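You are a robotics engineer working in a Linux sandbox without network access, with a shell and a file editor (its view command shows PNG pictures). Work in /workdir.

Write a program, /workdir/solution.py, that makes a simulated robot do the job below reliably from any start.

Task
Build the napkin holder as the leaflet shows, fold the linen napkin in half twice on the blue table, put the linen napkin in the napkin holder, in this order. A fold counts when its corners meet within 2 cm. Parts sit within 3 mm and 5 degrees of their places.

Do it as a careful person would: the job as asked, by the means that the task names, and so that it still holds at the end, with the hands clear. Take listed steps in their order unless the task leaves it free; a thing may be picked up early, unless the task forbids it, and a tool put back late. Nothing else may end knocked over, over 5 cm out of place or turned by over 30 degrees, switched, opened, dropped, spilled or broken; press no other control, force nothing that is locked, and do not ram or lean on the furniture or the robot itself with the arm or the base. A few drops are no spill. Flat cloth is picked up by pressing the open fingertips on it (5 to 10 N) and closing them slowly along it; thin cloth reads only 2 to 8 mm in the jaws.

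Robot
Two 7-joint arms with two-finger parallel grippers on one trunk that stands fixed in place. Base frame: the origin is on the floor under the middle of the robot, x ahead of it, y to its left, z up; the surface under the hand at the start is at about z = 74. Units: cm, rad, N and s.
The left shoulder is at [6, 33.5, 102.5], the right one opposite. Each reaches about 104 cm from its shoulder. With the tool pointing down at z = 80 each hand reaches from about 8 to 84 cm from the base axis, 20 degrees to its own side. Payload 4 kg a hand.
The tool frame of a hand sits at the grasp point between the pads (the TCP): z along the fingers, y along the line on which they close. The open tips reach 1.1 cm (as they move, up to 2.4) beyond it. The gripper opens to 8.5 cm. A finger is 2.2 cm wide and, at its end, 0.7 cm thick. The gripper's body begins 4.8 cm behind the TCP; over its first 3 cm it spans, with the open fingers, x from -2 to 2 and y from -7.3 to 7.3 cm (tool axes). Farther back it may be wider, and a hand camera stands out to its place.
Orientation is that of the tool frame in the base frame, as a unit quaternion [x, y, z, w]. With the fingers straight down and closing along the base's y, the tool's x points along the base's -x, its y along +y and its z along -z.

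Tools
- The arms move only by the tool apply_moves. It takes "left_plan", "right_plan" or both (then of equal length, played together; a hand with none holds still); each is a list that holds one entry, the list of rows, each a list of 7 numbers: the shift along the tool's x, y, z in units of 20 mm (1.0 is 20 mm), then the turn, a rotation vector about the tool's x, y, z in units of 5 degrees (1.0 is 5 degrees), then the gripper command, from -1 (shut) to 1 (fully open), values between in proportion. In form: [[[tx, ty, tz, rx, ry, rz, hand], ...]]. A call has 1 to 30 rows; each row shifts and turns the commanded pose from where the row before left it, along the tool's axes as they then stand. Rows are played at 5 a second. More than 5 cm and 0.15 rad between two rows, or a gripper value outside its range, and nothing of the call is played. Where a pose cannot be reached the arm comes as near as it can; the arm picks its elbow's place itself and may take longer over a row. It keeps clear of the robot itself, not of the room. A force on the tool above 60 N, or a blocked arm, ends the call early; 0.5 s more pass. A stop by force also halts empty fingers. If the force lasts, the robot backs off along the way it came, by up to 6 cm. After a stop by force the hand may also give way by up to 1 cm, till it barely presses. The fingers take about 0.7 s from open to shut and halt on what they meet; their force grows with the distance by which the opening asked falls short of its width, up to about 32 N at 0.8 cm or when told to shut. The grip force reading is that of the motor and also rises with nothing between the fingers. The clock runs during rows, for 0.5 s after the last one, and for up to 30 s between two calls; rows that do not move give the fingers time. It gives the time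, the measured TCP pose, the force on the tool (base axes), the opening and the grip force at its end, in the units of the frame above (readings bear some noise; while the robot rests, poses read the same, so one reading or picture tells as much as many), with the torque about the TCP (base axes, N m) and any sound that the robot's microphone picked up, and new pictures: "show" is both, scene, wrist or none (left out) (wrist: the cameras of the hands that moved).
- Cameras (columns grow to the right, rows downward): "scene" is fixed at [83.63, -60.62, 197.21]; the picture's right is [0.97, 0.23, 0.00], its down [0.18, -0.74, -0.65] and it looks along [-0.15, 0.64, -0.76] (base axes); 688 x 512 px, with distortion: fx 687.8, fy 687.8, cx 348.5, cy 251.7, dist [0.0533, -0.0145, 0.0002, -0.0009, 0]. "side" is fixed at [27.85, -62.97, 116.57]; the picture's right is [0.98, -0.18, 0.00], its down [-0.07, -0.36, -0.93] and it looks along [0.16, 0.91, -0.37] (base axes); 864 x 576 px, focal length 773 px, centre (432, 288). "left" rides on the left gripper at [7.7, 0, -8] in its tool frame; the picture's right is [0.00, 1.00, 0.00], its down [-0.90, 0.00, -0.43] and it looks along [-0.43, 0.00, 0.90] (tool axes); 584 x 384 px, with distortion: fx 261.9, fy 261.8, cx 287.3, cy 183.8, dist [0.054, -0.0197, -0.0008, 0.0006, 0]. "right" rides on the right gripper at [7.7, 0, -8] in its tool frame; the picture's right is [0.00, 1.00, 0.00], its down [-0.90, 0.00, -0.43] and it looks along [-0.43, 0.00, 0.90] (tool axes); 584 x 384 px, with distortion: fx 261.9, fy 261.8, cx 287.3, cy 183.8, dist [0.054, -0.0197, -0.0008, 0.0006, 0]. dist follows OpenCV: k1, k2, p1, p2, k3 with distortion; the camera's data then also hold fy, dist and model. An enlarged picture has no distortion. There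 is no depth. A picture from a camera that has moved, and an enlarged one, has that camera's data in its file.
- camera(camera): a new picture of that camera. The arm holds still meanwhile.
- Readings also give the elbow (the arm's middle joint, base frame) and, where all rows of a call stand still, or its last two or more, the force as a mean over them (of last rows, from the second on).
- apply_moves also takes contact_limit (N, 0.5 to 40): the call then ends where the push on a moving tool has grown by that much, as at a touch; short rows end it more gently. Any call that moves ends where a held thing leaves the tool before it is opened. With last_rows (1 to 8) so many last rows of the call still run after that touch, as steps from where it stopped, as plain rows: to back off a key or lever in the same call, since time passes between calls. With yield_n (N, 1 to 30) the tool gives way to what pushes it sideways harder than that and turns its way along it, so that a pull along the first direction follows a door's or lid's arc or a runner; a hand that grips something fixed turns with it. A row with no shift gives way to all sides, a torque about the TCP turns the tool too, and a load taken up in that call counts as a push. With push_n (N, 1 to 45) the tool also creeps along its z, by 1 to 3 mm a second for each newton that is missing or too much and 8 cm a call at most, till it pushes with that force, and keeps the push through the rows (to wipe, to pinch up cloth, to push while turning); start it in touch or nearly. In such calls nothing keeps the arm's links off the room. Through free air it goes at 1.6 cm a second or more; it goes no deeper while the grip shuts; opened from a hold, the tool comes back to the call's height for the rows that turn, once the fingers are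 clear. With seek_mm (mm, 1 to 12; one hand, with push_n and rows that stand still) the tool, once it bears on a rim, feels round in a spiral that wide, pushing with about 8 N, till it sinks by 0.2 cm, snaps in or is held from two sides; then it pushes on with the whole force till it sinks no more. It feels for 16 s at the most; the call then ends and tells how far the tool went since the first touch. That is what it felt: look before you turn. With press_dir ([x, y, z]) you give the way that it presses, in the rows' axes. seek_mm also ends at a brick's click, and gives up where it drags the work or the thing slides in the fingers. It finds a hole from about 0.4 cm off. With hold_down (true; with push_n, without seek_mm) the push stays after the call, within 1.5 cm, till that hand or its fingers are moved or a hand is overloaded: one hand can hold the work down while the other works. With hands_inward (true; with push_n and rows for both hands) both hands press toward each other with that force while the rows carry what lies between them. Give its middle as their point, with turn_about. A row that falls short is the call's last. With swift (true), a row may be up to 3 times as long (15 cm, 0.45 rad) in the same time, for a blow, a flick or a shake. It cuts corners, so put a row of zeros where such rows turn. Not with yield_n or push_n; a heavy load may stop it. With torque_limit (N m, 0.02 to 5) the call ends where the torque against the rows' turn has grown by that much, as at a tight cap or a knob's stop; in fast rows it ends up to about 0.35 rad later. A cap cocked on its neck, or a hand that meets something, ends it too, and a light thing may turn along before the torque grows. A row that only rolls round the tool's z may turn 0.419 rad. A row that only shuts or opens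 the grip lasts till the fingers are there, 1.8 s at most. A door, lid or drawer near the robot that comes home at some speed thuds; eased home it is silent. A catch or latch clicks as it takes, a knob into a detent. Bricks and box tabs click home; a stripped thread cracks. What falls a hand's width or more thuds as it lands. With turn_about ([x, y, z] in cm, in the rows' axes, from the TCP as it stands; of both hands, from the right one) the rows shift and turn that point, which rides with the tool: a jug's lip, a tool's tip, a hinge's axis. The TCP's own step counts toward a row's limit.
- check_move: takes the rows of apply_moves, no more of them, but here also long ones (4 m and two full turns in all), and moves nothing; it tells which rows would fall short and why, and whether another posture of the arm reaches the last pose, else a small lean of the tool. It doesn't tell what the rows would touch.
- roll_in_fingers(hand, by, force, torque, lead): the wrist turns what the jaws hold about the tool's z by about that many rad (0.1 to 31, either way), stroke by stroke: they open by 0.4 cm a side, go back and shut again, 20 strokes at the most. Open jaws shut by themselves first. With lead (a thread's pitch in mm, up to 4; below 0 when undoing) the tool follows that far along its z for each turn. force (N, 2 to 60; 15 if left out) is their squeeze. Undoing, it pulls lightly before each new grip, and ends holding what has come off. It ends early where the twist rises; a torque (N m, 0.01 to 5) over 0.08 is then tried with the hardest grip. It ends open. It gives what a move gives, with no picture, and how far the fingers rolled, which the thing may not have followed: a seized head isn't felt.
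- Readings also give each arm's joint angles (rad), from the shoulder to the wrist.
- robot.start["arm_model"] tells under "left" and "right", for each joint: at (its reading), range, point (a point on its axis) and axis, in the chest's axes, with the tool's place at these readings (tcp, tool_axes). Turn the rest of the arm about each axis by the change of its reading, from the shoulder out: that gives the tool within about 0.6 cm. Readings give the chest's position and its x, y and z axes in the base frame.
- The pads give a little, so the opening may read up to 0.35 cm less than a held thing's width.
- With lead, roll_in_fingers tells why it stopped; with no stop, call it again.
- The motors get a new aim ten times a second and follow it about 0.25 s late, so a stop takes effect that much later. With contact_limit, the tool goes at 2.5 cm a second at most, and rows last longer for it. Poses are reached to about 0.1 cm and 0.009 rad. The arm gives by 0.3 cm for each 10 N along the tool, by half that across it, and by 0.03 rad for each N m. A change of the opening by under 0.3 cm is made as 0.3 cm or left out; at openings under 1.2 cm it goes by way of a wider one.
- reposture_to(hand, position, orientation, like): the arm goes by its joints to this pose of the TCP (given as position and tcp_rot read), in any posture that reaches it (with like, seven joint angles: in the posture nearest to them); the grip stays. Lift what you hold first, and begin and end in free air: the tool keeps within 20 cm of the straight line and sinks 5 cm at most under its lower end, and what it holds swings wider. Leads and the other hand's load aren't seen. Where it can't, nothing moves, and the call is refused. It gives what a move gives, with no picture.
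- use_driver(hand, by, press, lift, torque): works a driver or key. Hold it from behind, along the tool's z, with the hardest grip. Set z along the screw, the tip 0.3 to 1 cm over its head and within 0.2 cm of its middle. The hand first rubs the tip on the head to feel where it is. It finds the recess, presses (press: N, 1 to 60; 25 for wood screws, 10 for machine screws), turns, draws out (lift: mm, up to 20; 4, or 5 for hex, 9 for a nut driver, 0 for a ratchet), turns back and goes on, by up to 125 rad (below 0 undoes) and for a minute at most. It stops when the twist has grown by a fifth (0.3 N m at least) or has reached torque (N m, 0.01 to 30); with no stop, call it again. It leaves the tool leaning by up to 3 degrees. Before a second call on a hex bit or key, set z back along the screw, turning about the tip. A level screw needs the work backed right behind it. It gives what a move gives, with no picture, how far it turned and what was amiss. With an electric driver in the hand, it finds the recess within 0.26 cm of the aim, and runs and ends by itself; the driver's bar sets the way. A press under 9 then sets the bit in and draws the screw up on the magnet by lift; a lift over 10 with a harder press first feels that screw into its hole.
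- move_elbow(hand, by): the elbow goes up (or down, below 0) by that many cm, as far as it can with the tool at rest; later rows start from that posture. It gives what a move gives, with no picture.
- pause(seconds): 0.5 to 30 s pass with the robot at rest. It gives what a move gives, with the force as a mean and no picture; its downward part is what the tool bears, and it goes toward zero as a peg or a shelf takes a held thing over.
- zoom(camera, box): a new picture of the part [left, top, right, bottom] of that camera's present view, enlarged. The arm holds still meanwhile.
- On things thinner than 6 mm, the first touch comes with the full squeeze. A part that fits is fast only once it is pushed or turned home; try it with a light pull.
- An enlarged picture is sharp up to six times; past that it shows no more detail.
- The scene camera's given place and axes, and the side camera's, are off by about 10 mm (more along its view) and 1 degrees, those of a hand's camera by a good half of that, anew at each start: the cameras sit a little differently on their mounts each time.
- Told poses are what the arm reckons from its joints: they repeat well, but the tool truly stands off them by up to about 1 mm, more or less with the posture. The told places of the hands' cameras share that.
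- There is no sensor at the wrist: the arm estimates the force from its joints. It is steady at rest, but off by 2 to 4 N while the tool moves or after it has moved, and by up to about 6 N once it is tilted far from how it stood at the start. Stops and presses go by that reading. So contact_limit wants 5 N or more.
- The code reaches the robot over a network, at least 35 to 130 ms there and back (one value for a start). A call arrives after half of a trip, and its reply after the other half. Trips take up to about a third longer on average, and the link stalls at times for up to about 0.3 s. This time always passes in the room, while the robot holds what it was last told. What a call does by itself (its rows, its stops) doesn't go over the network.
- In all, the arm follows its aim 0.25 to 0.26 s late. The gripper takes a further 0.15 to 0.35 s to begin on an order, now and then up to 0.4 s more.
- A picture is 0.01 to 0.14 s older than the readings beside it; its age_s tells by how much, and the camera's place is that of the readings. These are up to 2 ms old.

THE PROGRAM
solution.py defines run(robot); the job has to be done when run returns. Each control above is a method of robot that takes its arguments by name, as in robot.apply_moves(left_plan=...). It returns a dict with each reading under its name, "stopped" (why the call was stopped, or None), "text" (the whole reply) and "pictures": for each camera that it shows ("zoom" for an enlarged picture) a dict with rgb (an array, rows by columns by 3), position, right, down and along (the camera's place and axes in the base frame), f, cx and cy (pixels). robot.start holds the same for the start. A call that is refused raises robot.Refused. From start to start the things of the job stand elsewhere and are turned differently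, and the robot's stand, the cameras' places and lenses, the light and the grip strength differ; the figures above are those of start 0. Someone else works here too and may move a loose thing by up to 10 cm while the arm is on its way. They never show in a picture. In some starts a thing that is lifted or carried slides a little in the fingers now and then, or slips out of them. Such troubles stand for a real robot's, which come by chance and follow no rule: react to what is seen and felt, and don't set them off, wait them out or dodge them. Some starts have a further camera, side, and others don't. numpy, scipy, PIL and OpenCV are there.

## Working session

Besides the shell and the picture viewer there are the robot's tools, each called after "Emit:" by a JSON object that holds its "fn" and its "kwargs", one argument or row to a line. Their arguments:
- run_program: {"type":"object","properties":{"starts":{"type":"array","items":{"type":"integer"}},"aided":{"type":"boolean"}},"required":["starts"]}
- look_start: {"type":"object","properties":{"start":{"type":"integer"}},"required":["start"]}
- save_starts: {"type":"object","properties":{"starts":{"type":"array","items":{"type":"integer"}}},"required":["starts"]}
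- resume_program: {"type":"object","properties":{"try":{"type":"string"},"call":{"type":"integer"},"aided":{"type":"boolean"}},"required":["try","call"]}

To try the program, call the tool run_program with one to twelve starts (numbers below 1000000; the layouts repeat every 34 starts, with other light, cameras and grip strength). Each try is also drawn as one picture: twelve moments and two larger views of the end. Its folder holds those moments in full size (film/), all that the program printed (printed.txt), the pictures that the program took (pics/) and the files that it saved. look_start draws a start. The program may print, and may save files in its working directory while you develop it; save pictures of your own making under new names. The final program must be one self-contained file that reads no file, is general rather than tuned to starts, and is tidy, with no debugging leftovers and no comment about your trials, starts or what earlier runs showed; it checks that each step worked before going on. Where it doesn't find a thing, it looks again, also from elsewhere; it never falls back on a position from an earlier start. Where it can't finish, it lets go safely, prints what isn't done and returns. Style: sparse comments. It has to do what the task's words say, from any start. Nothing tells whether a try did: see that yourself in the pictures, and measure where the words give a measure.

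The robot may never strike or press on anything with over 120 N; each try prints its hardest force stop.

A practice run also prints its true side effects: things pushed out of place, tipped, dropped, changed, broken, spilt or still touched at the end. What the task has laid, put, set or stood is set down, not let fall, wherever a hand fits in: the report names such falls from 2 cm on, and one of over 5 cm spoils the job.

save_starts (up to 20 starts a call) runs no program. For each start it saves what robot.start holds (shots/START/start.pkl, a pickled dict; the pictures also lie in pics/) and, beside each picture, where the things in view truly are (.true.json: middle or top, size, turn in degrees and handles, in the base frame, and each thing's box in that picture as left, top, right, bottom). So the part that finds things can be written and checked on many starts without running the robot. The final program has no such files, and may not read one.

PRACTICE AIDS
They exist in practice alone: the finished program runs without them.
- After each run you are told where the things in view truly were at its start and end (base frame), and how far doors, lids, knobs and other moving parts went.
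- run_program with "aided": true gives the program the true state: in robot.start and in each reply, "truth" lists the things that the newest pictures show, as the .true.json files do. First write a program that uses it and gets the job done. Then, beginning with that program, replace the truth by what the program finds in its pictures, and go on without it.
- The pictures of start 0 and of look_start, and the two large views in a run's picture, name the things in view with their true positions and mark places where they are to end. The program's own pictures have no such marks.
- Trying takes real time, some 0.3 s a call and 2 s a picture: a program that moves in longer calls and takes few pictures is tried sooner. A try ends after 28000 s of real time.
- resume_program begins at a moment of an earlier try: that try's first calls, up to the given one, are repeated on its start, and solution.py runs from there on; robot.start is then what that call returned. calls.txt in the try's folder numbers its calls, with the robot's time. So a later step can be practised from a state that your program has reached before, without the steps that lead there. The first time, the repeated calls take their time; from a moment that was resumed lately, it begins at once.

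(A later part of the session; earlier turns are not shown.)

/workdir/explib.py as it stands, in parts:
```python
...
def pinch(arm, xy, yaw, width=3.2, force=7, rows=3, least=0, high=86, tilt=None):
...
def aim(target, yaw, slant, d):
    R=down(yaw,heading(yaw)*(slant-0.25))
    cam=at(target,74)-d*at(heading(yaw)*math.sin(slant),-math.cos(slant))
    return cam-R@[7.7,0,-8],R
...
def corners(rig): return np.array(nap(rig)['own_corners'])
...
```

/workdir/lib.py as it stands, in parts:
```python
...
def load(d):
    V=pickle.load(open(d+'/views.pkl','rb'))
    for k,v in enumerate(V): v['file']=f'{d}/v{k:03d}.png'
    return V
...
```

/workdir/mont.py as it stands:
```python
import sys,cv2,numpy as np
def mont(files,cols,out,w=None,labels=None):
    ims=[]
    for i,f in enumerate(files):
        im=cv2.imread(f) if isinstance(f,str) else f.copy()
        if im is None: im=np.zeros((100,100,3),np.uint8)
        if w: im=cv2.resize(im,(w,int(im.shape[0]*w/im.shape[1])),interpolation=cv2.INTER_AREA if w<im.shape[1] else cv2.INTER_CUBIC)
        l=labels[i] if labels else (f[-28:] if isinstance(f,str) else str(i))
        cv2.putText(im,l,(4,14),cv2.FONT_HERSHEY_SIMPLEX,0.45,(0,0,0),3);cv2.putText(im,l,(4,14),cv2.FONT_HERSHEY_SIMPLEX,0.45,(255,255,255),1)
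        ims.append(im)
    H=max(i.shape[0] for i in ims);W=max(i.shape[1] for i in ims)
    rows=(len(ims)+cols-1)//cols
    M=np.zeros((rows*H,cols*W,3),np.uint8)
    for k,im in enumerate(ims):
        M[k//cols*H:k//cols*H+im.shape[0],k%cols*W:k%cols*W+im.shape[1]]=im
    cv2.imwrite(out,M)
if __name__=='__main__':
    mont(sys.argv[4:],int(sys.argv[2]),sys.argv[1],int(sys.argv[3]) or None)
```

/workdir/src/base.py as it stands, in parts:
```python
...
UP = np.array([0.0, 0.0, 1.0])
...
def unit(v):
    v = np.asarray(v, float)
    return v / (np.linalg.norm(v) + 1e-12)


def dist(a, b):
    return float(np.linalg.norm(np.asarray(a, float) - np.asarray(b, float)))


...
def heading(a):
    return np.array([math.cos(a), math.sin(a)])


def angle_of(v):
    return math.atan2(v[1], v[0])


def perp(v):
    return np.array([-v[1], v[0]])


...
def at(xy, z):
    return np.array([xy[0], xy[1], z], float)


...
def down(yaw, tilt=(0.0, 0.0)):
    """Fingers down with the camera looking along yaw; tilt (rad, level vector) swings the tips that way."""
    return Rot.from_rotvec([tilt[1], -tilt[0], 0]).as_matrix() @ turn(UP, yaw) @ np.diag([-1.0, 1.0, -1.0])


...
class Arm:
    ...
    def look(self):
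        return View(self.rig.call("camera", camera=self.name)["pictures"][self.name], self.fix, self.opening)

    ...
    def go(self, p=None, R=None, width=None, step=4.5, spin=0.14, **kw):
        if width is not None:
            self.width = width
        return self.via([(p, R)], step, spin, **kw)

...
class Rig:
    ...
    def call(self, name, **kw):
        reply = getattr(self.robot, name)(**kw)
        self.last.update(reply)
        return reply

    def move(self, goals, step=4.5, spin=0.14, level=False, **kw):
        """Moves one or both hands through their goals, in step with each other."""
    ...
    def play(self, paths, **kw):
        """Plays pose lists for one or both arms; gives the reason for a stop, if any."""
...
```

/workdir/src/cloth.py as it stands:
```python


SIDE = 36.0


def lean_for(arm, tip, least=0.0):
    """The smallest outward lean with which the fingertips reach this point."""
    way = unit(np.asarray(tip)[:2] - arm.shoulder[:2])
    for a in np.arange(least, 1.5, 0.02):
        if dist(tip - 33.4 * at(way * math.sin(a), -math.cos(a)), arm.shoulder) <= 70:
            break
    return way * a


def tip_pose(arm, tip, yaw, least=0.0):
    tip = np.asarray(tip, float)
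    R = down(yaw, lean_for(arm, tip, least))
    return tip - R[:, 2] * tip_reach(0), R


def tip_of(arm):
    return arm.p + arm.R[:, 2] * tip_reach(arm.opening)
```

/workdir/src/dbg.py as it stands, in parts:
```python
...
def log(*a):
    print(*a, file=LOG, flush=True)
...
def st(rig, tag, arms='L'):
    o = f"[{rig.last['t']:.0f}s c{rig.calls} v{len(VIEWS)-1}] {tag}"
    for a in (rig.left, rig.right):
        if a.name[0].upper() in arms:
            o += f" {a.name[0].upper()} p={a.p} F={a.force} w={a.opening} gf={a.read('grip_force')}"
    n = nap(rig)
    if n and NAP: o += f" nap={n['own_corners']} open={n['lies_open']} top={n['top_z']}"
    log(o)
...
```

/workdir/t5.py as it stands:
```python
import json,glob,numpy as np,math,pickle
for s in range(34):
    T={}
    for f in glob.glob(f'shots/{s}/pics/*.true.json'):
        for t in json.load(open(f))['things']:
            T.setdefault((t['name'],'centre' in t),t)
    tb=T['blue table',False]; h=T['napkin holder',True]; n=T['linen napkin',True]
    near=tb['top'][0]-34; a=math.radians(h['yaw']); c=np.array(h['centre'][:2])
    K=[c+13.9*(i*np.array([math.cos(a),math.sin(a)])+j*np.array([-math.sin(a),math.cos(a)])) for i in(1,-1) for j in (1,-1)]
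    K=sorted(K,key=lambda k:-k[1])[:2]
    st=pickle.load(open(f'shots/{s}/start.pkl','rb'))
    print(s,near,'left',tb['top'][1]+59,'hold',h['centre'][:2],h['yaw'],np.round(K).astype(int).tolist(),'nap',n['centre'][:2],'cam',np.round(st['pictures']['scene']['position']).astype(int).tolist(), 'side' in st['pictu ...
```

View /workdir/start0/pics/000_scene.png

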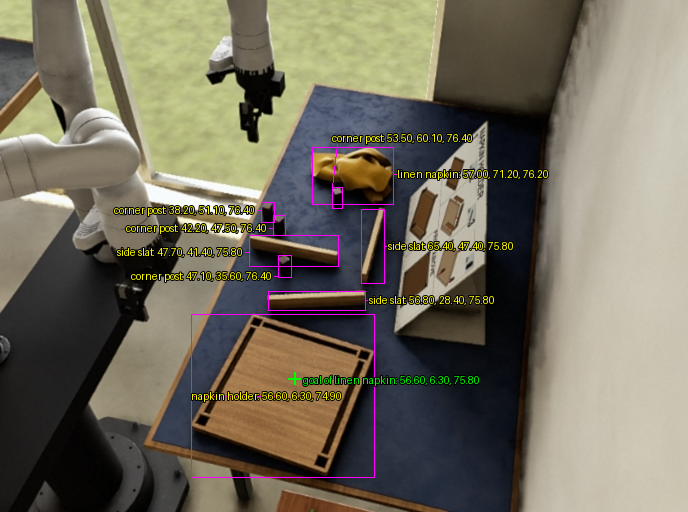

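```bash
cd /workdir && awk '/^def run/{f=1} f' runs/017_start0/solution.py; echo ======; awk '/^def run/{f=1} f' runs/020_start0/solution.py; echo =====; awk '/^def sheet/{f=1} f' runs/016_start0/solution.py; python3 t5.py
```

```text
def run(robot):
    rig = Rig(robot); L = rig.left; Rt = rig.right
    near=34.5; y0=27
    snap(rig,'start','LR')
    pinch(L,np.array([45.2,71.2]),nice(L,(45,71),[math.radians(a) for a in (100,280)]),3.4)
    yaw=split(L.R)[0]
    L.via([tip_pose(L,[45,68,110],yaw),tip_pose(L,[47,52,130],yaw)],step=3.5)
    b=Rt.bearing((47,52)); ry=b-math.pi
    Rt.width=8.5
    Rt.via([(at((36,5),105),down(ry,heading(b)*0.8)),(at(np.array([47,52])-heading(b)*20,95),down(ry,heading(b)*1.2))])
    rig.call('pause',seconds=1); Rt.look(); snap(rig,'hang','LR')
    K=corners(rig); C=K[np.argmin(K[:,2])]
    g=tip_of(L); rise=89-C[2]
    R=down(ry,heading(b)*1.35); tip=C+UP*(rise+1.6); p=tip-R[:,2]*0.8
    rig.move({L:[tip_pose(L,g+UP*rise,yaw)],Rt:[(p-R[:,2]*10,R)]},step=2.5)
    rig.call('pause',seconds=1); Rt.look(); snap(rig,'pre','')
    K=corners(rig); C=K[np.argmin(K[:,2])]; tip=C+UP*1.6; p=tip-R[:,2]*0.8
    Rt.via([(p-R[:,2]*6,R),(p,R)],step=2); Rt.look(); Rt.grip(0,rows=3); snap(rig,'got','LR')
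    Ln=dist(tip_of(L),tip)*0.97; log('len',Ln)
    ly=nice(L,(35,75),[math.pi/2,-math.pi/2])
    def both(c,a,z,ry=-math.pi/2-0.3,least=0.3): return tip_pose(L,at(np.array(c)+heading(a)*Ln,z),ly), tip_pose(Rt,at(c,z),ry,least)
    def run_(ws,step):
        rig.move({L:[w[0] for w in ws],Rt:[w[1] for w in ws]},step=step)
    run_([both((near+8,y0+4),math.pi/2,112,least=0.6)],3); snap(rig,'stretched','LR')
    run_([both((near-4,y0+4),math.pi/2,112),both((near-4,y0+4),math.pi/2,90)],3); snap(rig,'low','LR')
    run_([both((near+6,y0+3),math.pi/2,82),both((near+24,y0+2),1.25,76.5),both((near+27,y0+2),1.25,74.8)],2); snap(rig,'laid','LR')
    rig.play({a:[(a.p,a.R,3.5)]*3 for a in (L,Rt)})
    rig.move({a:[(a.p-a.R[:,2]*5+UP*3,None),(a.p+UP*14-a.R[:,2]*5,None)] for a in (L,Rt)})
    Rt.go((36,0,105),down(-2.2))
    views_of(L,np.array([near+18,52.]),46,2); st(rig,'end','')
======
def run(robot):
    rig = Rig(robot); L = rig.left; Rt = rig.right
    near=34.5; y0=26
    snap(rig,'start','LR')
    L.width=Rt.width=0
    release(rig,[L]); snap(rig,'rel')
    K=corners(rig); C,D=K[1,:2],K[0,:2]; u=unit(D-C); n=-perp(u)
    dD=unit(n-u)
    yl=nice(L,D,[angle_of(dD)+k*math.pi/2 for k in (1,-1)])
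    pinch(L,D+dD*1.7,yl,3.6); yr=split(Rt.R)[0]
    snap(rig,'pinched','LR'); log(relc(rig,L,0),relc(rig,Rt,1),yl,yr)
    Ln=dist(tip_of(L),tip_of(Rt))+0.3; log('len',Ln)
    def both(c,a,z,yl,yr,least=0.3): return tip_pose(L,at(np.array(c)+heading(a)*Ln,z),yl), tip_pose(Rt,at(c,z),yr,least)
    def run_(ws,step):
        rig.move({L:[w[0] for w in ws],Rt:[w[1] for w in ws]},step=step)
    c=tip_of(Rt)[:2]; a=angle_of(u)
    yl1=nice(L,(40,60),[math.pi/2,-math.pi/2]); log(yl1)
    yl1=-math.pi/2 if math.sin(yl)<0 else math.pi/2
    run_([both(c,a,86,yl,yr),both((near+16,y0+3),(a+math.pi/2)/2,104,yl1,-math.pi/2-0.3),both((near+8,y0+3),math.pi/2,116,yl1,-math.pi/2-0.2,0.5)],3); snap(rig,'stretched','LR');  log(relc(rig,L,0),relc(rig,Rt,1)); L.look(); Rt.look()
    run_([both((near-4,y0+3),math.pi/2,116,yl1,-math.pi/2-0.2),both((near-4,y0+3),math.pi/2,92,yl1,-math.pi/2-0.2)],3); snap(rig,'low','LR')
    run_([both((near+6,y0+2),math.pi/2,82,yl1,-math.pi/2-0.3),both((near+26,y0+1.5),math.pi/2,77,yl1+0.6,-2.2),both((near+33,y0+1.5),math.pi/2,74.8,yl1+0.6,-2.3)],2); snap(rig,'laid','LR'); log(relc(rig,L,0),relc(rig,Rt,1))
    rig.play({a:[(a.p,a.R,w) for w in (1,2,3,3,3,3)] for a in (L,Rt)}); snap(rig,'opened'); L.look(); Rt.look()
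    rig.move({a:[(a.p+at(d,0)*5,None)] for a,d in ((L,unit([1,1])),(Rt,unit([1,-0.5])))},step=0.7); snap(rig,'stroked'); L.look(); Rt.look()
    rig.move({a:[(a.p+UP*3,None),(a.p+UP*14-a.R[:,2]*4-[5,0,0],None)] for a in (L,Rt)},step=2.5)
    Rt.go((36,0,105),down(-2.2))
    views_of(L,np.array([near+18,45.]),46,2); snap(rig,'end','')
=====
def sheet(views, near):
    G=Grid((near-1,18),(near+52,104),0.15)
    L=[G.seen(v,np.clip((v.warm-np.interp(v.light,(480,700),(0.3,0.03)))/0.05,-1,1).astype(np.float32),74.1) for v in views]
    lo=np.min([np.where(ok,m,1) for m,ok in L],0); cnt=sum(ok for _,ok in L)
    m=(lo>0)&(cnt>0)&(G.xy[...,0]>near+0.3)
    m=largest(G.grown(G.grown(m,-0.3),0.3))
    cs,_=cv2.findContours(m.astype(np.uint8),cv2.RETR_EXTERNAL,cv2.CHAIN_APPROX_NONE)
    c=max(cs,key=cv2.contourArea)[:,0,::-1]*G.cell+G.lo
    s=np.r_[0,np.cumsum(np.linalg.norm(np.diff(c,axis=0),axis=1))]
    t=np.arange(0,s[-1],0.25); c=np.c_[np.interp(t,s,c[:,0]),np.interp(t,s,c[:,1])]
    c=ndimage.gaussian_filter1d(c,1,axis=0,mode='wrap')
    if cv2.contourArea(c.astype(np.float32),True)<0: c=c[::-1]
    return c
def corners(rig): return np.array(nap(rig)['own_corners'])
def nice(L,p,yaws): return min(yaws,key=lambda y:abs(wrap(y-L.bearing(p)+math.pi)))
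def snap(rig,tag):
    r=rig.call('camera',camera='scene'); st(rig,tag,'')
def run(robot):
    rig = Rig(robot); L = rig.left; Rt = rig.right
    near=[t for t in rig.last['truth'] if t['name']=='blue table'][0]['top'][0]-34
    var=int(abs(L.p[0])*100)%2
    V=views_of(L,np.array([near+19,77.]),42); c=sheet(V,near); st(rig,f'var {var}','')
    A=corners(rig)[3][:2]; k=np.argmin(np.linalg.norm(c-A,axis=1)); c=np.roll(c,-k,0)
    best=None
    for sgn in (1,-1):
        pts=c[::sgn]
        n=16
        while n<75:
            q=pts[4:n]; u=unit(q[-1]-q[0])
            if np.abs((q-q[0])@perp(u)).max()>0.45: break
            n+=1
        if best is None or n>best[0]: best=(n,sgn,pts)
        log('hem',sgn,n*0.25)
    n,sgn,pts=best; j=n-10; u=unit(pts[j+5]-pts[j-5]); inward=perp(u)*sgn
    off=0 if var==0 else math.pi/2
    yaw=min([angle_of(inward)+off,angle_of(inward)+off+math.pi],key=lambda y:max(-L.wrist_room(pts[j],down(y)),-L.wrist_room(pts[j],down(y+math.pi-angle_of(inward))))+ (5 if abs(L.unwound(pts[j],down(y))-L.unwound(pts[j],down(y+math.pi-angle_of(inward))))>math.pi else 0))
    pinch(L,pts[j]+inward*(1.2 if var==0 else 2.0),yaw,2.6)
    y2=yaw+math.pi-angle_of(inward)
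    L.via([tipgoal(L,[near+12,72,122],yaw),tipgoal(L,[near+4,80,122],y2)],step=3); snap(rig,'hang')
    L.via([tipgoal(L,[near-5,82,122],y2),tipgoal(L,[near-5,82,106],y2)],step=2); snap(rig,'low')
    L.via([tipgoal(L,[near+12,82,90],y2),tipgoal(L,[near+30,82,80],y2),tipgoal(L,[near+47,82,75.5],y2)],step=2.5)
    L.grip(3); L.go(L.p+UP*8-L.R[:,2]*3)
    views_of(L,np.array([near+24,82.]),42,2); st(rig,'end','')
0 34.5 left 108.0 hold [56.6, 6.3] -6.0 [[44, 22], [72, 19]] nap [57.0, 71.2] cam [84, -61, 197] True
1 34.5 left 108.0 hold [52.7, 14.7] -83.0 [[65, 30], [37, 27]] nap [60.6, 77.9] cam [2, 3, 148] True
2 34.5 left 103.0 hold [53.8, 10.1] 178.0 [[40, 24], [68, 24]] nap [48.2, 72.2] cam [6, -31, 216] True
3 34.5 left 108.0 hold [55.9, 12.4] -78.0 [[67, 29], [39, 23]] nap [52.5, 81.9] cam [90, -49, 152] True
4 34.5 left 108.0 hold [55.4, 9.1] -14.0 [[45, 26], [72, 19]] nap [54.1, 79.6] cam [-9, 101, 171] True
5 34.5 left 108.0 hold [55.4, 14.0] -18.0 [[46, 32], [73, 23]] nap [57.4, 77.9] cam [0, -41, 203] True
6 34.5 left 108.0 hold [51.8, 17.3] -84.0 [[64, 33], [37, 30]] nap [55.5, 79.4] cam [75, -33, 176] True
7 34.5 left 113.0 hold [54.8, 13.5] 81.0 [[43, 29], [71, 25]] nap [54.7, 81.0] cam [8, 107, 185] True
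8 29.5 left 108.0 hold [45.4, 16.2] -85.0 [[58, 31], [30, 29]] nap [46.9, 74.8] cam [49, -80, 175] True
9 34.5 left 113.0 hold [51.3, 14.3] -86.0 [[64, 29], [36, 27]] nap [53.6, 87.6] cam [89, -35, 214] True
10 29.5 left 108.0 hold [49.3, 13.2] 89.0 [[36, 27], [63, 27]] nap [46.4, 79.3] cam [1, 4, 148] True
11 34.5 left 108.0 hold [54.1, 8.8] -109.0 [[45, 26], [72, 17]] nap [54.7, 76.0] cam [27, -15, 186] True
12 29.5 left 113.0 hold [47.6, 14.2] 84.0 [[35, 29], [63, 27]] nap [53.0, 80.9] cam [59, -23, 183] True
13 34.5 left 108.0 hold [53.9, 18.4] 4.0 [[67, 33], [39, 31]] nap [55.6, 78.3] cam [69, -43, 166] True
14 29.5 left 113.0 hold [50.4, 13.1] 101.0 [[61, 29], [34, 24]] nap [53.8, 77.5] cam [61, -21, 184] True
15 34.5 left 108.0 hold [53.1, 14.8] 139.0 [[52, 34], [73, 16]] nap [54.7, 76.0] cam [62, -31, 180] True
16 29.5 left 108.0 hold [49.5, 8.9] 158.0 [[42, 27], [68, 17]] nap [50.5, 72.8] cam [25, -41, 213] True
17 29.5 left 113.0 hold [50.9, 13.4] 78.0 [[40, 30], [67, 24]] nap [53.7, 85.9] cam [85, -39, 159] True
18 34.5 left 108.0 hold [53.0, 15.3] -92.0 [[40, 30], [67, 29]] nap [53.3, 77.5] cam [8, 107, 183] True
19 29.5 left 108.0 hold [48.1, 11.2] 50.0 [[46, 31], [68, 13]] nap [48.8, 78.3] cam [-3, -12, 176] True
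20 34.5 left 103.0 hold [55.3, 9.0] -80.0 [[67, 25], [39, 20]] nap [55.9, 71.8] cam [88, -88, 166] True
21 34.5 left 103.0 hold [55.7, 10.7] 99.0 [[67, 27], [40, 22]] nap [56.5, 75.2] cam [77, -46, 168] True
22 34.5 left 108.0 hold [55.4, 14.1] -84.0 [[68, 29], [40, 26]] nap [50.9, 81.2] cam [-11, -22, 157] True
23 34.5 left 108.0 hold [53.8, 10.8] -34.0 [[50, 30], [73, 15]] nap [57.5, 76.1] cam [81, -52, 150] True
24 34.5 left 108.0 hold [57.5, 13.7] -97.0 [[45, 29], [73, 26]] nap [53.5, 73.3] cam [70, -32, 178] True
25 34.5 left 108.0 hold [52.5, 7.8] 92.0 [[66, 22], [38, 21]] nap [59.2, 75.6] cam [74, -29, 181] True
26 34.5 left 103.0 hold [53.8, 7.7] -74.0 [[63, 25], [37, 17]] nap [55.8, 75.1] cam [79, -47, 166] True
27 24.5 left 113.0 hold [43.9, 13.1] -117.0 [[38, 32], [63, 19]] nap [40.6, 84.2] cam [81, -28, 172] True
28 34.5 left 103.0 hold [52.6, 3.4] 85.0 [[40, 18], [68, 16]] nap [54.7, 71.0] cam [87, -28, 183] True
29 29.5 left 108.0 hold [48.6, 16.3] -88.0 [[62, 31], [34, 30]] nap [45.6, 76.0] cam [78, -41, 166] True
30 34.5 left 108.0 hold [55.1, 15.8] -96.0 [[43, 31], [70, 28]] nap [57.6, 80.6] cam [1, 4, 148] True
31 24.5 left 113.0 hold [47.4, 19.9] -88.0 [[61, 34], [33, 33]] nap [44.7, 81.0] cam [74, -33, 169] True
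32 34.5 left 108.0 hold [55.1, 9.1] 15.0 [[65, 26], [38, 19]] nap [56.4, 73.7] cam [10, -34, 212] True
33 34.5 left 103.0 hold [53.6, 3.5] 15.0 [[63, 21], [37, 13]] nap [57.6, 72.1] cam [65, -58, 153] True
```

```bash
cd /workdir && python3 - <<'E'
import json
d=json.load(open('shots/0/pics/000_scene.true.json')) if __import__('os').path.exists('shots/0/pics/000_scene.true.json') else None
print(json.dumps(d)[:2500] if d else None)
E
ls shots/0 shots/0/pics; ls runs/024_start0 runs/024_start0/*/ | head -60; nproc; free -g
```

```text
{"time_s": 0.0, "things": [{"name": "napkin holder", "centre": [56.6, 6.3, 74.9], "size": [27.8, 27.8, 1.8], "yaw": -6.0, "tilt": 0, "foot_top_z": [74.0, 75.8], "box": [191, 314, 374, 477]}, {"name": "corner post", "centre": [38.2, 51.1, 76.4], "size": [2.0, 2.0, 4.8], "yaw": 84.0, "tilt": 0, "foot_top_z": [74.0, 78.8], "box": [261, 202, 274, 222]}, {"name": "corner post", "centre": [47.1, 35.6, 76.4], "size": [2.0, 2.0, 4.8], "yaw": -125.0, "tilt": 0, "foot_top_z": [74.0, 78.8], "box": [278, 255, 291, 277]}, {"name": "corner post", "centre": [53.5, 60.1, 76.4], "size": [2.0, 2.0, 4.8], "yaw": 125.0, "tilt": 0, "foot_top_z": [74.0, 78.8], "box": [332, 187, 342, 208]}, {"name": "corner post", "centre": [42.2, 47.5, 76.4], "size": [2.0, 2.0, 4.8], "yaw": -111.0, "tilt": 0, "foot_top_z": [74.0, 78.8], "box": [273, 215, 285, 235]}, {"name": "side slat", "centre": [56.8, 28.4, 75.8], "size": [21.2, 1.2, 3.6], "yaw": -163.0, "tilt": 0, "foot_top_z": [74.0, 77.6], "box": [268, 291, 365, 310]}, {"name": "side slat", "centre": [47.7, 41.4, 75.8], "size": [21.2, 1.2, 3.6], "yaw": 179.0, "tilt": 0, "foot_top_z": [74.0, 77.6], "box": [249, 235, 338, 266]}, {"name": "side slat", "centre": [65.4, 47.4, 75.8], "size": [21.2, 1.2, 3.6], "yaw": -89.0, "tilt":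 0, "foot_top_z": [74.0, 77.6], "box": [361, 209, 384, 283]}, {"name": "linen napkin", "centre": [57.0, 71.2, 76.2], "corners": [[62.3, 62.0, 75.5], [64.2, 76.6, 75.4], [42.3, 77.5, 74.2], [44.7, 68.9, 74.6]], "top_z": 79.9, "own_corners": [[57.9, 68.5, 74.6], [64.5, 63.5, 74.9], [65.4, 71.6, 77.6], [42.3, 77.5, 74.2]], "lies_open": 0.24, "box": [312, 147, 393, 204]}, {"name": "blue table", "top": [68.5, 49.0, 74.0], "size": [68.0, 118.0], "yaw": 180.0}, {"name": "napkin holder", "top": [56.6, 6.3, 75.8], "size": [22.4, 22.4], "yaw": -6.0}]}
shots/0:
pics
start.pkl

shots/0/pics:
000_left.json
000_left.png
000_left.true.json
000_right.json
000_right.png
000_right.true.json
000_scene.json
000_scene.png
000_scene.true.json
000_side.json
000_side.png
000_side.true.json
runs/024_start0:
calls.txt
film
film.png
log.txt
pics
printed.txt
solution.py
v000.png
v001.png
v002.png
v003.png
v004.png
v005.png
v006.png
v007.png
views.pkl

runs/024_start0/film/:
00_338s.png
01_356s.png
02_356s.png
03_375s.png
04_375s.png
05_378s.png
06_378s.png
07_382s.png
08_385s.png
09_391s.png
10_391s.png
11_391s.png

runs/024_start0/pics/:
252_scene.json
252_scene.png
253_scene.json
253_scene.png
255_scene.json
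255_scene.png
256_left.json
256_left.png
257_right.json
257_right.png
259_scene.json
259_scene.png
260_left.json
260_left.png
261_right.json
261_right.png
263_scene.json
263_scene.png
264_left.json
264_left.png
265_right.json
265_right.png
267_scene.json
267_scene.png
268_left.json
268_left.png
269_right.json
2
               total        used        free      shared  buff/cache   available
Mem:               3           0           3           0           0           3
Swap:              0           0           0
```

```bash
cd /workdir && cat runs/021_start0/log.txt | cut -c1-260; ls runs/021_start0 runs/021_start0/pics; python3 mont.py v/a.jpg 2 584 runs/021_start0/v000.png runs/021_start0/v001.png $(ls runs/021_start0/pics/*scene.png | sed -n '3,4p')
```

```text
[308s c3 v-1] rel nap=[[44.8, 54.9, 74.1], [59.8, 26.5, 78.1], [50.5, 55.0, 74.1], [73.6, 71.7, 76.0]] open=0.5 top=80.0
[320s c6 v-1] pinch [46.42 54.4 ] lean 0.00 L p=[46.51 54.34 76.55] F=[2.2 1.5 5.9] w=0.17 gf=31.9 nap=[[46.5, 54.6, 74.1], [59.8, 26.5, 78.1], [50.4, 55.0, 74.1], [73.8, 71.5, 76.1]] open=0.5 top=80.0
[326s c8 v-1] low nap=[[30.3, 61.0, 91.7], [29.8, 28.5, 95.7], [24.6, 27.3, 66.7], [31.5, 59.3, 60.5]] open=0.11 top=97.3
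[332s c10 v-1] laid nap=[[70.4, 61.0, 75.5], [68.1, 28.0, 77.9], [46.3, 23.4, 74.2], [38.8, 58.1, 74.1]] open=0.81 top=80.3
[338s c13 v-1] flat nap=[[68.9, 62.5, 75.7], [71.4, 29.1, 75.7], [46.4, 23.4, 74.2], [38.8, 58.2, 74.1]] open=0.88 top=76.3
-2.1411796084448382 2.5712093719398514
[347s c18 v1] pinch [47.32 24.83] lean 0.06 R p=[47.24 24.73 76.51] F=[-1.8  1.3 -0.7] w=0.0 gf=22.8 nap=[[68.9, 62.5, 75.7], [71.4, 29.1, 75.6], [46.4, 23.4, 74.0], [38.8, 58.2, 74.1]] open=0.88 top=76.3
[358s c21 v1] pinch [40.23 57.28] lean 0.00 L p=[40.28 57.26 76.54] F=[ 2.3 -1.5  8.3] w=0.21 gf=31.8 nap=[[67.5, 63.6, 75.6], [71.3, 29.9, 75.5], [46.4, 23.7, 74.0], [40.2, 57.2, 74.0]] open=0.87 top=76.2
[358s c22 v1] pinched nap=[[67.5, 63.6, 75.6], [71.3, 29.9, 75.5], [46.4, 23.7, 74.0], [40.2, 57.2, 74.0]] open=0.87 top=76.2
[-0.09 -0.03  0.09] [-0.17  1.46 -0.02] 22
runs/021_start0:
calls.txt
film
film.png
log.txt
pics
printed.txt
solution.py
v000.png
v001.png
views.pkl

runs/021_start0/pics:
214_scene.json
214_scene.png
217_scene.json
217_scene.png
223_scene.json
223_scene.png
225_scene.json
225_scene.png
228_scene.json
228_scene.png
229_left.json
229_left.png
230_right.json
230_right.png
238_scene.json
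238_scene.png
```

View /workdir/v/a.jpg

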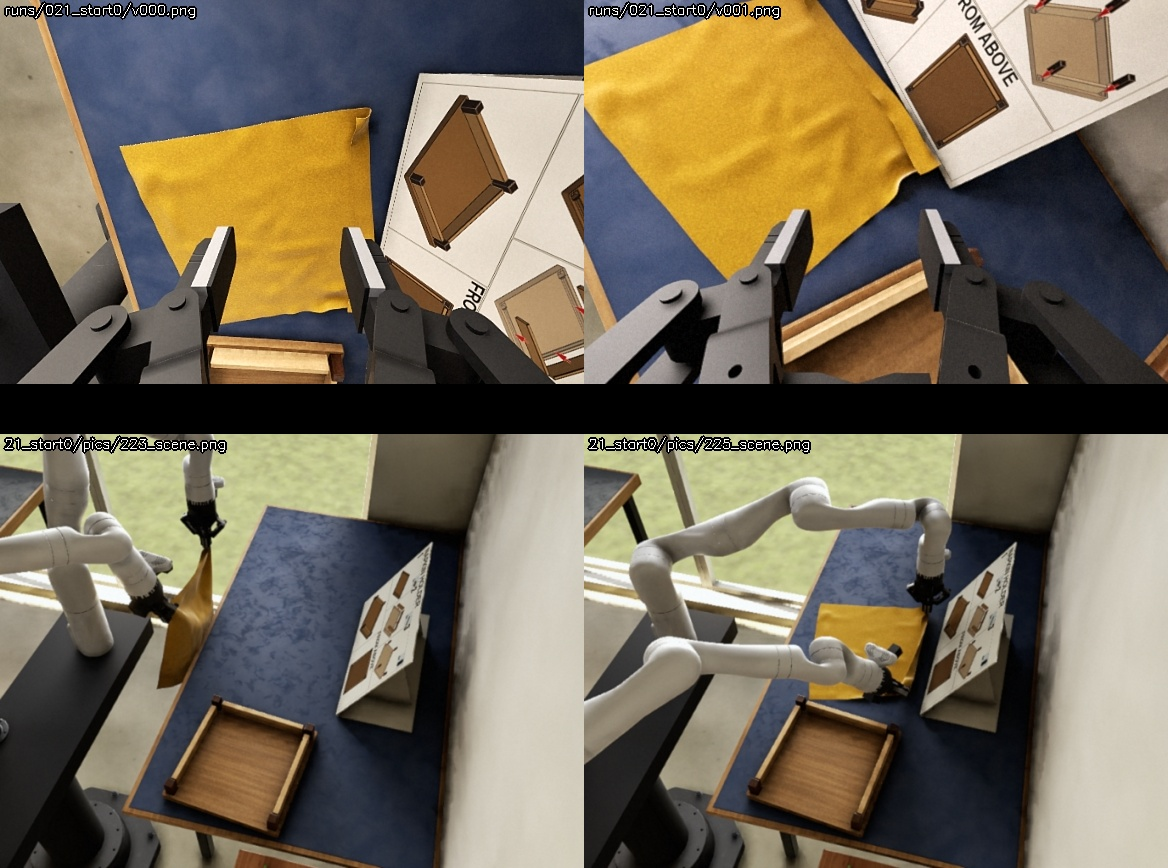

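```bash
cd /workdir && cat runs/024_start0/log.txt | cut -c1-260; python3 mont.py v/a.jpg 2 584 runs/024_start0/v004.png runs/024_start0/v005.png runs/024_start0/v006.png runs/024_start0/v007.png; tail -5 runs/024_start0/calls.txt | cut -c1-200; cat exp.py
```

```text
[378s c3 v-1] back nap=[[38.4, 61.5, 74.1], [38.1, 26.6, 74.1], [51.8, 26.3, 83.8], [52.3, 61.3, 83.1]] open=0.59 top=84.3
[382s c7 v1] put nap=[[38.2, 61.5, 74.1], [38.1, 26.6, 74.1], [40.4, 26.3, 76.0], [41.2, 61.4, 75.5]] open=0.52 top=76.5
[41.26 61.12 75.49] [40.88 26.9  75.31] calls 9
[385s c11 v3] opened nap=[[38.2, 61.5, 74.1], [38.1, 26.6, 74.1], [39.5, 26.8, 74.7], [40.3, 61.4, 74.3]] open=0.52 top=75.7
[390s c15 v5] up nap=[[38.2, 61.5, 74.1], [38.1, 26.6, 74.1], [39.5, 26.8, 74.7], [40.3, 61.4, 74.3]] open=0.52 top=75.7
221 385.5 s camera
222 390.5 s apply_moves
223 390.7 s camera
224 390.8 s camera
225 390.9 s camera
def run(robot):
    rig = Rig(robot); L = rig.left; Rt = rig.right
    near=34.5; H=math.pi/2
    def K():
        rig.call('camera',camera='scene'); return corners(rig)
    Rt.go((26,-34,108),down(-2.5))
    arm=L
    for name,cl,ctr,w,F,end in (('c',0,(2.0,0.3),4.0,8,0),('c',0,(2.6,0.3),5.2,8,1),('d',1,(0.3,2.0),4.0,8,0),('d',1,(0.3,2.8),5.2,8,1),('c',0,(3.0,0.3),6.0,8,0),('c',0,(2.0,0.5),4.0,12,1),('c',0,(2.6,2.8),5.2,8,0),('c',0,(1.6,0.4),4.6,8,1)):
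        (i,i2),(j,j2)=((0,3),(1,2)) if end==0 else ((1,2),(0,3))
        k=K(); A,B=(k[i,:2]+k[i2,:2])/2,(k[j,:2]+k[j2,:2])/2; u=unit(B-A); n=perp(u)*np.sign(perp(u)[0]); F2=np.array([u,n])
        c=F2[cl]; q=A+np.array(ctr)@F2
        pinch(arm,q,nice(arm,A,[angle_of(c)+s*H for s in (1,-1)]),w,F,high=81)
        k1=K(); t=tip_of(arm)
        arm.go(arm.p+UP*7+at(u,0)*3.5,step=2); k2=K(); t2=tip_of(arm); arm.look(); wl=arm.opening
        arm.via([(arm.p-UP*4.5-at(u,0)*1,None),(arm.p-UP*6-at(u,0)*2.5,None)],step=1); t3=tip_of(arm); arm.grip(4.5,rows=3); arm.go(arm.p+UP*4); k3=K()
        r=lambda kk,t:' '.join(str(np.r_[F2@(kk[m]-t)[:2],kk[m,2]-t[2]].round(1)) for m in (i,i2))
        log(name,ctr,w,F,'w',wl,'\n  before',r(k,at(q,74)),'pinched',r(k1,t),'lifted',r(k2,t2),'after',r(k3,at(t3,74)))
    st(rig,'end','')
```

View /workdir/v/a.jpg

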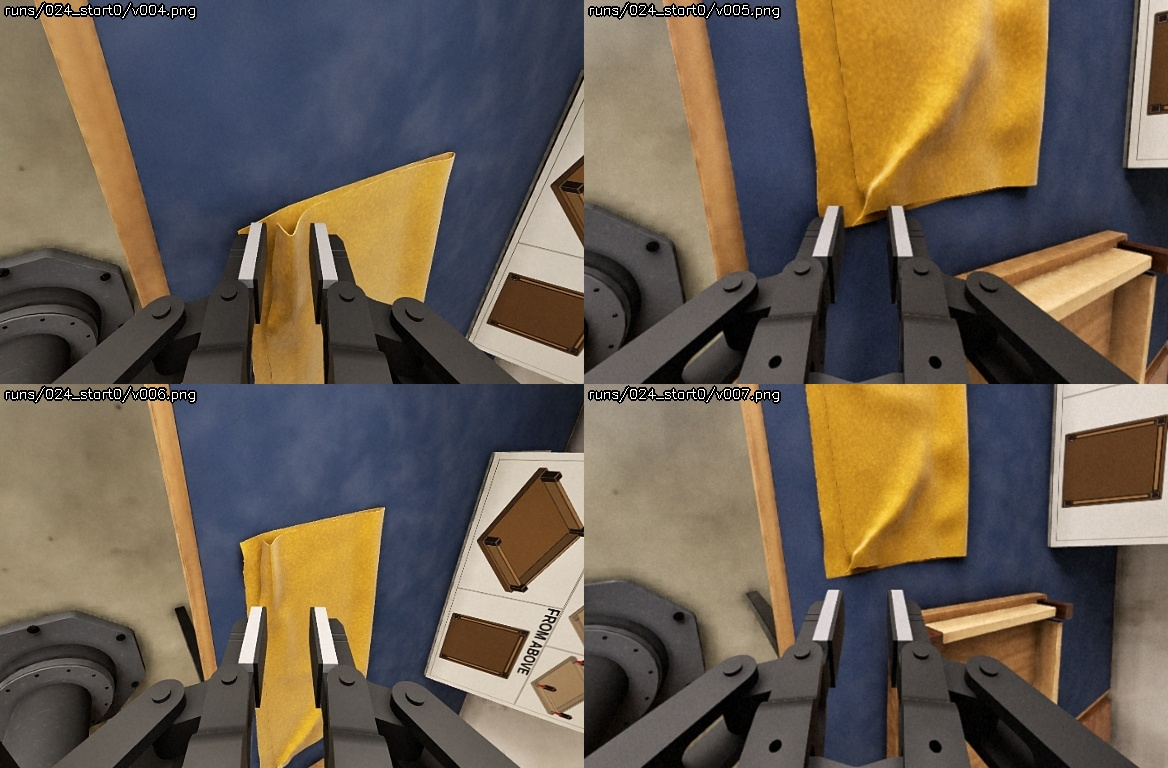

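```bash
cd /workdir && cat >> explib.py <<'E'
H=math.pi/2
def lpose(arm,tip,yaw,lean):
    tip=np.asarray(tip,float); way=unit(tip[:2]-arm.shoulder[:2])
    for a in np.arange(0,1.4,0.02):
        R=down(yaw,np.asarray(lean)+way*a)
        if dist(tip-33.4*R[:,2],arm.shoulder)<=70: break
    return tip-R[:,2]*2.45,R
def side_lean(arm,xy,way,least=0.0):
    for a in np.arange(least,1.2,0.02):
        if dist(at(xy,74)-33.4*at(way*math.sin(a),-math.cos(a)),arm.shoulder)<=70: break
    return way*a
def KK(rig,tag=None):
    rig.call('camera',camera='scene')
    if tag: st(rig,tag,'')
    return corners(rig)
E
cat > exp.py <<'E'
def run(robot):
    rig = Rig(robot); L = rig.left; Rt = rig.right
    near=34.5; y0=27; L.width=Rt.width=0
    K=lambda t=None: KK(rig,t)
    def run_(ws,step): rig.move({L:[w[0] for w in ws],Rt:[w[1] for w in ws]},step=step)
    Ln=dist(tip_of(L),tip_of(Rt))
    def both(x,z,a=H,y=y0,least=0.15): return tip_pose(L,at(np.array([x,y])+heading(a)*Ln,z),a-2*H), tip_pose(Rt,[x,y,z],a-2*H,least)
    run_([both(near+34,80),both(near+36,75.5)],2)
    rig.play({a:[(a.p,a.R,w) for w in (2,4,4,4)] for a in (L,Rt)})
    rig.move({a:[(a.p-a.R[:,2]*6,None),(a.p-a.R[:,2]*8+[-14,0,10],None)] for a in (L,Rt)},step=2.5); k=K('flat'); L.look(); Rt.look(); log('calls',rig.calls)
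    A,B=k[1,:2],k[0,:2]; u=unit(B-A); n=-perp(u)
    pinch(Rt,A+n*17.7+u*0.7,angle_of(n)-H,3.8,8,high=84,tilt=side_lean(Rt,A+n*17.7,u))
    k=K(); B=k[0,:2]
    pinch(L,B+n*17.7-u*0.7,angle_of(n)-H,3.8,8,high=84)
    K('pinched'); L.look(); Rt.look(); log('calls',rig.calls)
    Ln=dist(tip_of(L),tip_of(Rt))+0.2; log(Ln); r=tip_of(Rt)[:2]; a0=angle_of(u)
    def hold(c,a,h,back,sr=0.3,sl=0.0):
        u=heading(a); d=-perp(u)
        return lpose(L,at(np.array(c)+u*Ln,74+h),a-2*H,-d*back-u*sl), lpose(Rt,at(c,74+h),a-2*H,-d*back+u*sr)
    run_([hold(r,a0,8,0),hold(r,a0,23,0)],2); K('lifted'); L.look(); Rt.look()
    x0=near+2.5; y1=25
    run_([hold((near+8,y1+14),0.8,24,0.1),hold((x0,y1+30),0,22,0.4,sl=-0.2)],3); K('turned'); L.look(); Rt.look()
    run_([hold((x0,y1+27),0,18,0.5,sl=-0.2),hold((x0,y1+18),0,14,0.5,sl=-0.2),hold((x0,y1+8),0,6,0.6,sl=-0.2),hold((x0,y1),0,1.6,0.6,sl=-0.2)],2); K('laid'); L.look(); Rt.look(); log('calls',rig.calls)
    d=np.array([0,-1.0,0])
    rig.play({a:[(a.p+d*s,a.R,w) for s,w in ((0,0.5),(0,1.0),(0.2,1.4),(0.5,1.8),(0.8,2),(1.0,2))] for a in (L,Rt)})
    rig.move({a:[(a.p+d*2+UP*1.5,None),(a.p+d*3+UP*12,None)] for a in (L,Rt)},step=1.5); K('up'); L.look(); Rt.look(); log('calls',rig.calls)
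    Rt.go((36,0,105),down(-2.2))
    L.go(*aim((near+20,y1+9),-H,0.0,38),width=8.5); L.look(); log('calls',rig.calls)
E
sh mk.sh src/cloth.py explib.py exp.py; cat mk.sh
```

```text
cat src/base.py src/vision.py src/parts.py src/build.py src/dbg.py "$@" > solution.py; python3 -m py_compile solution.py
```

Emit:
{"fn": "resume_program", "kwargs": {
  "try": "023_start0",
  "call": 208,
  "aided": true
}}

```text
start 0: the program ran to its end; ended at 433 s after 40 calls; force stops 0; side effects: none; picture: runs/027_start0/film.png
truly, at the start (base frame, cm): napkin holder middle [56.6, 6.3, 74.9], turned -6.0 degrees; corner post middle [38.2, 51.1, 76.4], turned 84.0 degrees; corner post middle [47.1, 35.6, 76.4], turned -125.0 degrees; corner post middle [53.5, 60.1, 76.4], turned 125.0 degrees; corner post middle [42.2, 47.5, 76.4], turned -111.0 degrees; side slat middle [56.8, 28.4, 75.8], turned -163.0 degrees; side slat middle [47.7, 41.4, 75.8], turned 179.0 degrees; side slat middle [65.4, 47.4, 75.8], turned -89.0 degrees; linen napkin middle [57.0, 71.2, 76.2], its own corners [[57.9, 68.5, 74.6], [64.5, 63.5, 74.9], [65.4, 71.6, 77.6], [42.3, 77.5, 74.2]], 24% lying open; blue table top [68.5, 49.0, 74.0], turned 180.0 degrees; napkin holder top [56.6, 6.3, 75.8], turned -6.0 degrees
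truly, at the end (base frame, cm): napkin holder middle [56.3, 4.9, 74.9], turned -11.0 degrees; corner post middle [42.1, -4.8, 77.0], turned 79.0 degrees; corner post middle [70.7, 14.3, 77.3], turned 169.0 degrees; corner post middle [66.0, -9.4, 77.0], turned 79.0 degrees; corner post middle [46.7, 19.2, 77.0], turned -101.0 degrees; side slat middle [68.3, 2.6, 76.7], turned -101.0 degrees; side slat middle [58.6, 16.9, 76.7], turned 169.0 degrees; side slat middle [44.4, 7.2, 76.7], turned -101.0 degrees; linen napkin middle [64.8, 40.1, 75.1], its own corners [[77.2, 38.6, 77.8], [52.7, 54.1, 74.1], [71.4, 38.5, 74.5], [72.5, 36.0, 74.0]], 34% lying open; blue table top [68.5, 49.0, 74.0], turned 180.0 degrees; napkin holder top [56.3, 4.9, 75.8], turned -11.0 degrees; leaflet middle [85.2, 46.1, 87.3], turned -91.0 degrees
```

```bash
cd /workdir && cat runs/027_start0/log.txt | cut -c1-260; ls runs/027_start0/pics | grep png | tr '\n' ' '; python3 mont.py v/a.jpg 4 400 $(ls runs/027_start0/pics/*.png)
```

```text
[384s c4 v-1] flat nap=[[38.7, 61.6, 74.1], [38.4, 26.4, 74.1], [73.5, 26.5, 74.7], [72.7, 61.4, 75.9]] open=0.98 top=75.9
calls 6
  pinch right [56.11 26.95] lean 0.34 F -2.1 -0.8 6.4 5.6 z -0.01 -0.02 0.08 w=0.0 gf=25.9 t=393.7
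  pinch left [56.39 60.75] lean 0.00 F -0.2 1.9 7.2 8.3 z 0.13 0.11 0.26 w=0.21 gf=31.9 t=402.8
[403s c18 v1] pinched nap=[[40.7, 62.5, 74.1], [38.5, 27.2, 74.1], [73.9, 27.2, 74.9], [71.1, 62.4, 75.9]] open=0.95 top=75.9
calls 20
33.824170708651764
[406s c22 v3] lifted nap=[[58.8, 63.6, 81.3], [40.8, 45.3, 74.1], [71.5, 46.1, 74.7], [56.8, 62.3, 80.9]] open=0.41 top=98.1
[413s c26 v5] turned nap=[[77.1, 56.0, 81.5], [46.7, 55.9, 74.1], [71.6, 45.7, 74.7], [73.0, 54.4, 80.4]] open=0.31 top=97.5
[418s c30 v7] laid nap=[[77.2, 38.6, 77.8], [52.7, 54.1, 74.1], [71.4, 38.6, 74.5], [72.5, 36.0, 74.0]] open=0.33 top=79.6
calls 32
[425s c35 v9] up nap=[[77.2, 38.6, 77.8], [52.7, 54.1, 74.1], [71.4, 38.5, 74.5], [72.5, 36.0, 74.0]] open=0.34 top=79.1
calls 37
calls 40
253_scene.png 257_scene.png 258_left.png 259_right.png 265_scene.png 271_scene.png 272_left.png 273_right.png 275_scene.png 276_left.png 277_right.png 279_scene.png 280_left.png 281_right.png 283_scene.png 284_left.png 285_right.png 288_scene.png 289_left.png 290_right.png 293_left.png 
```

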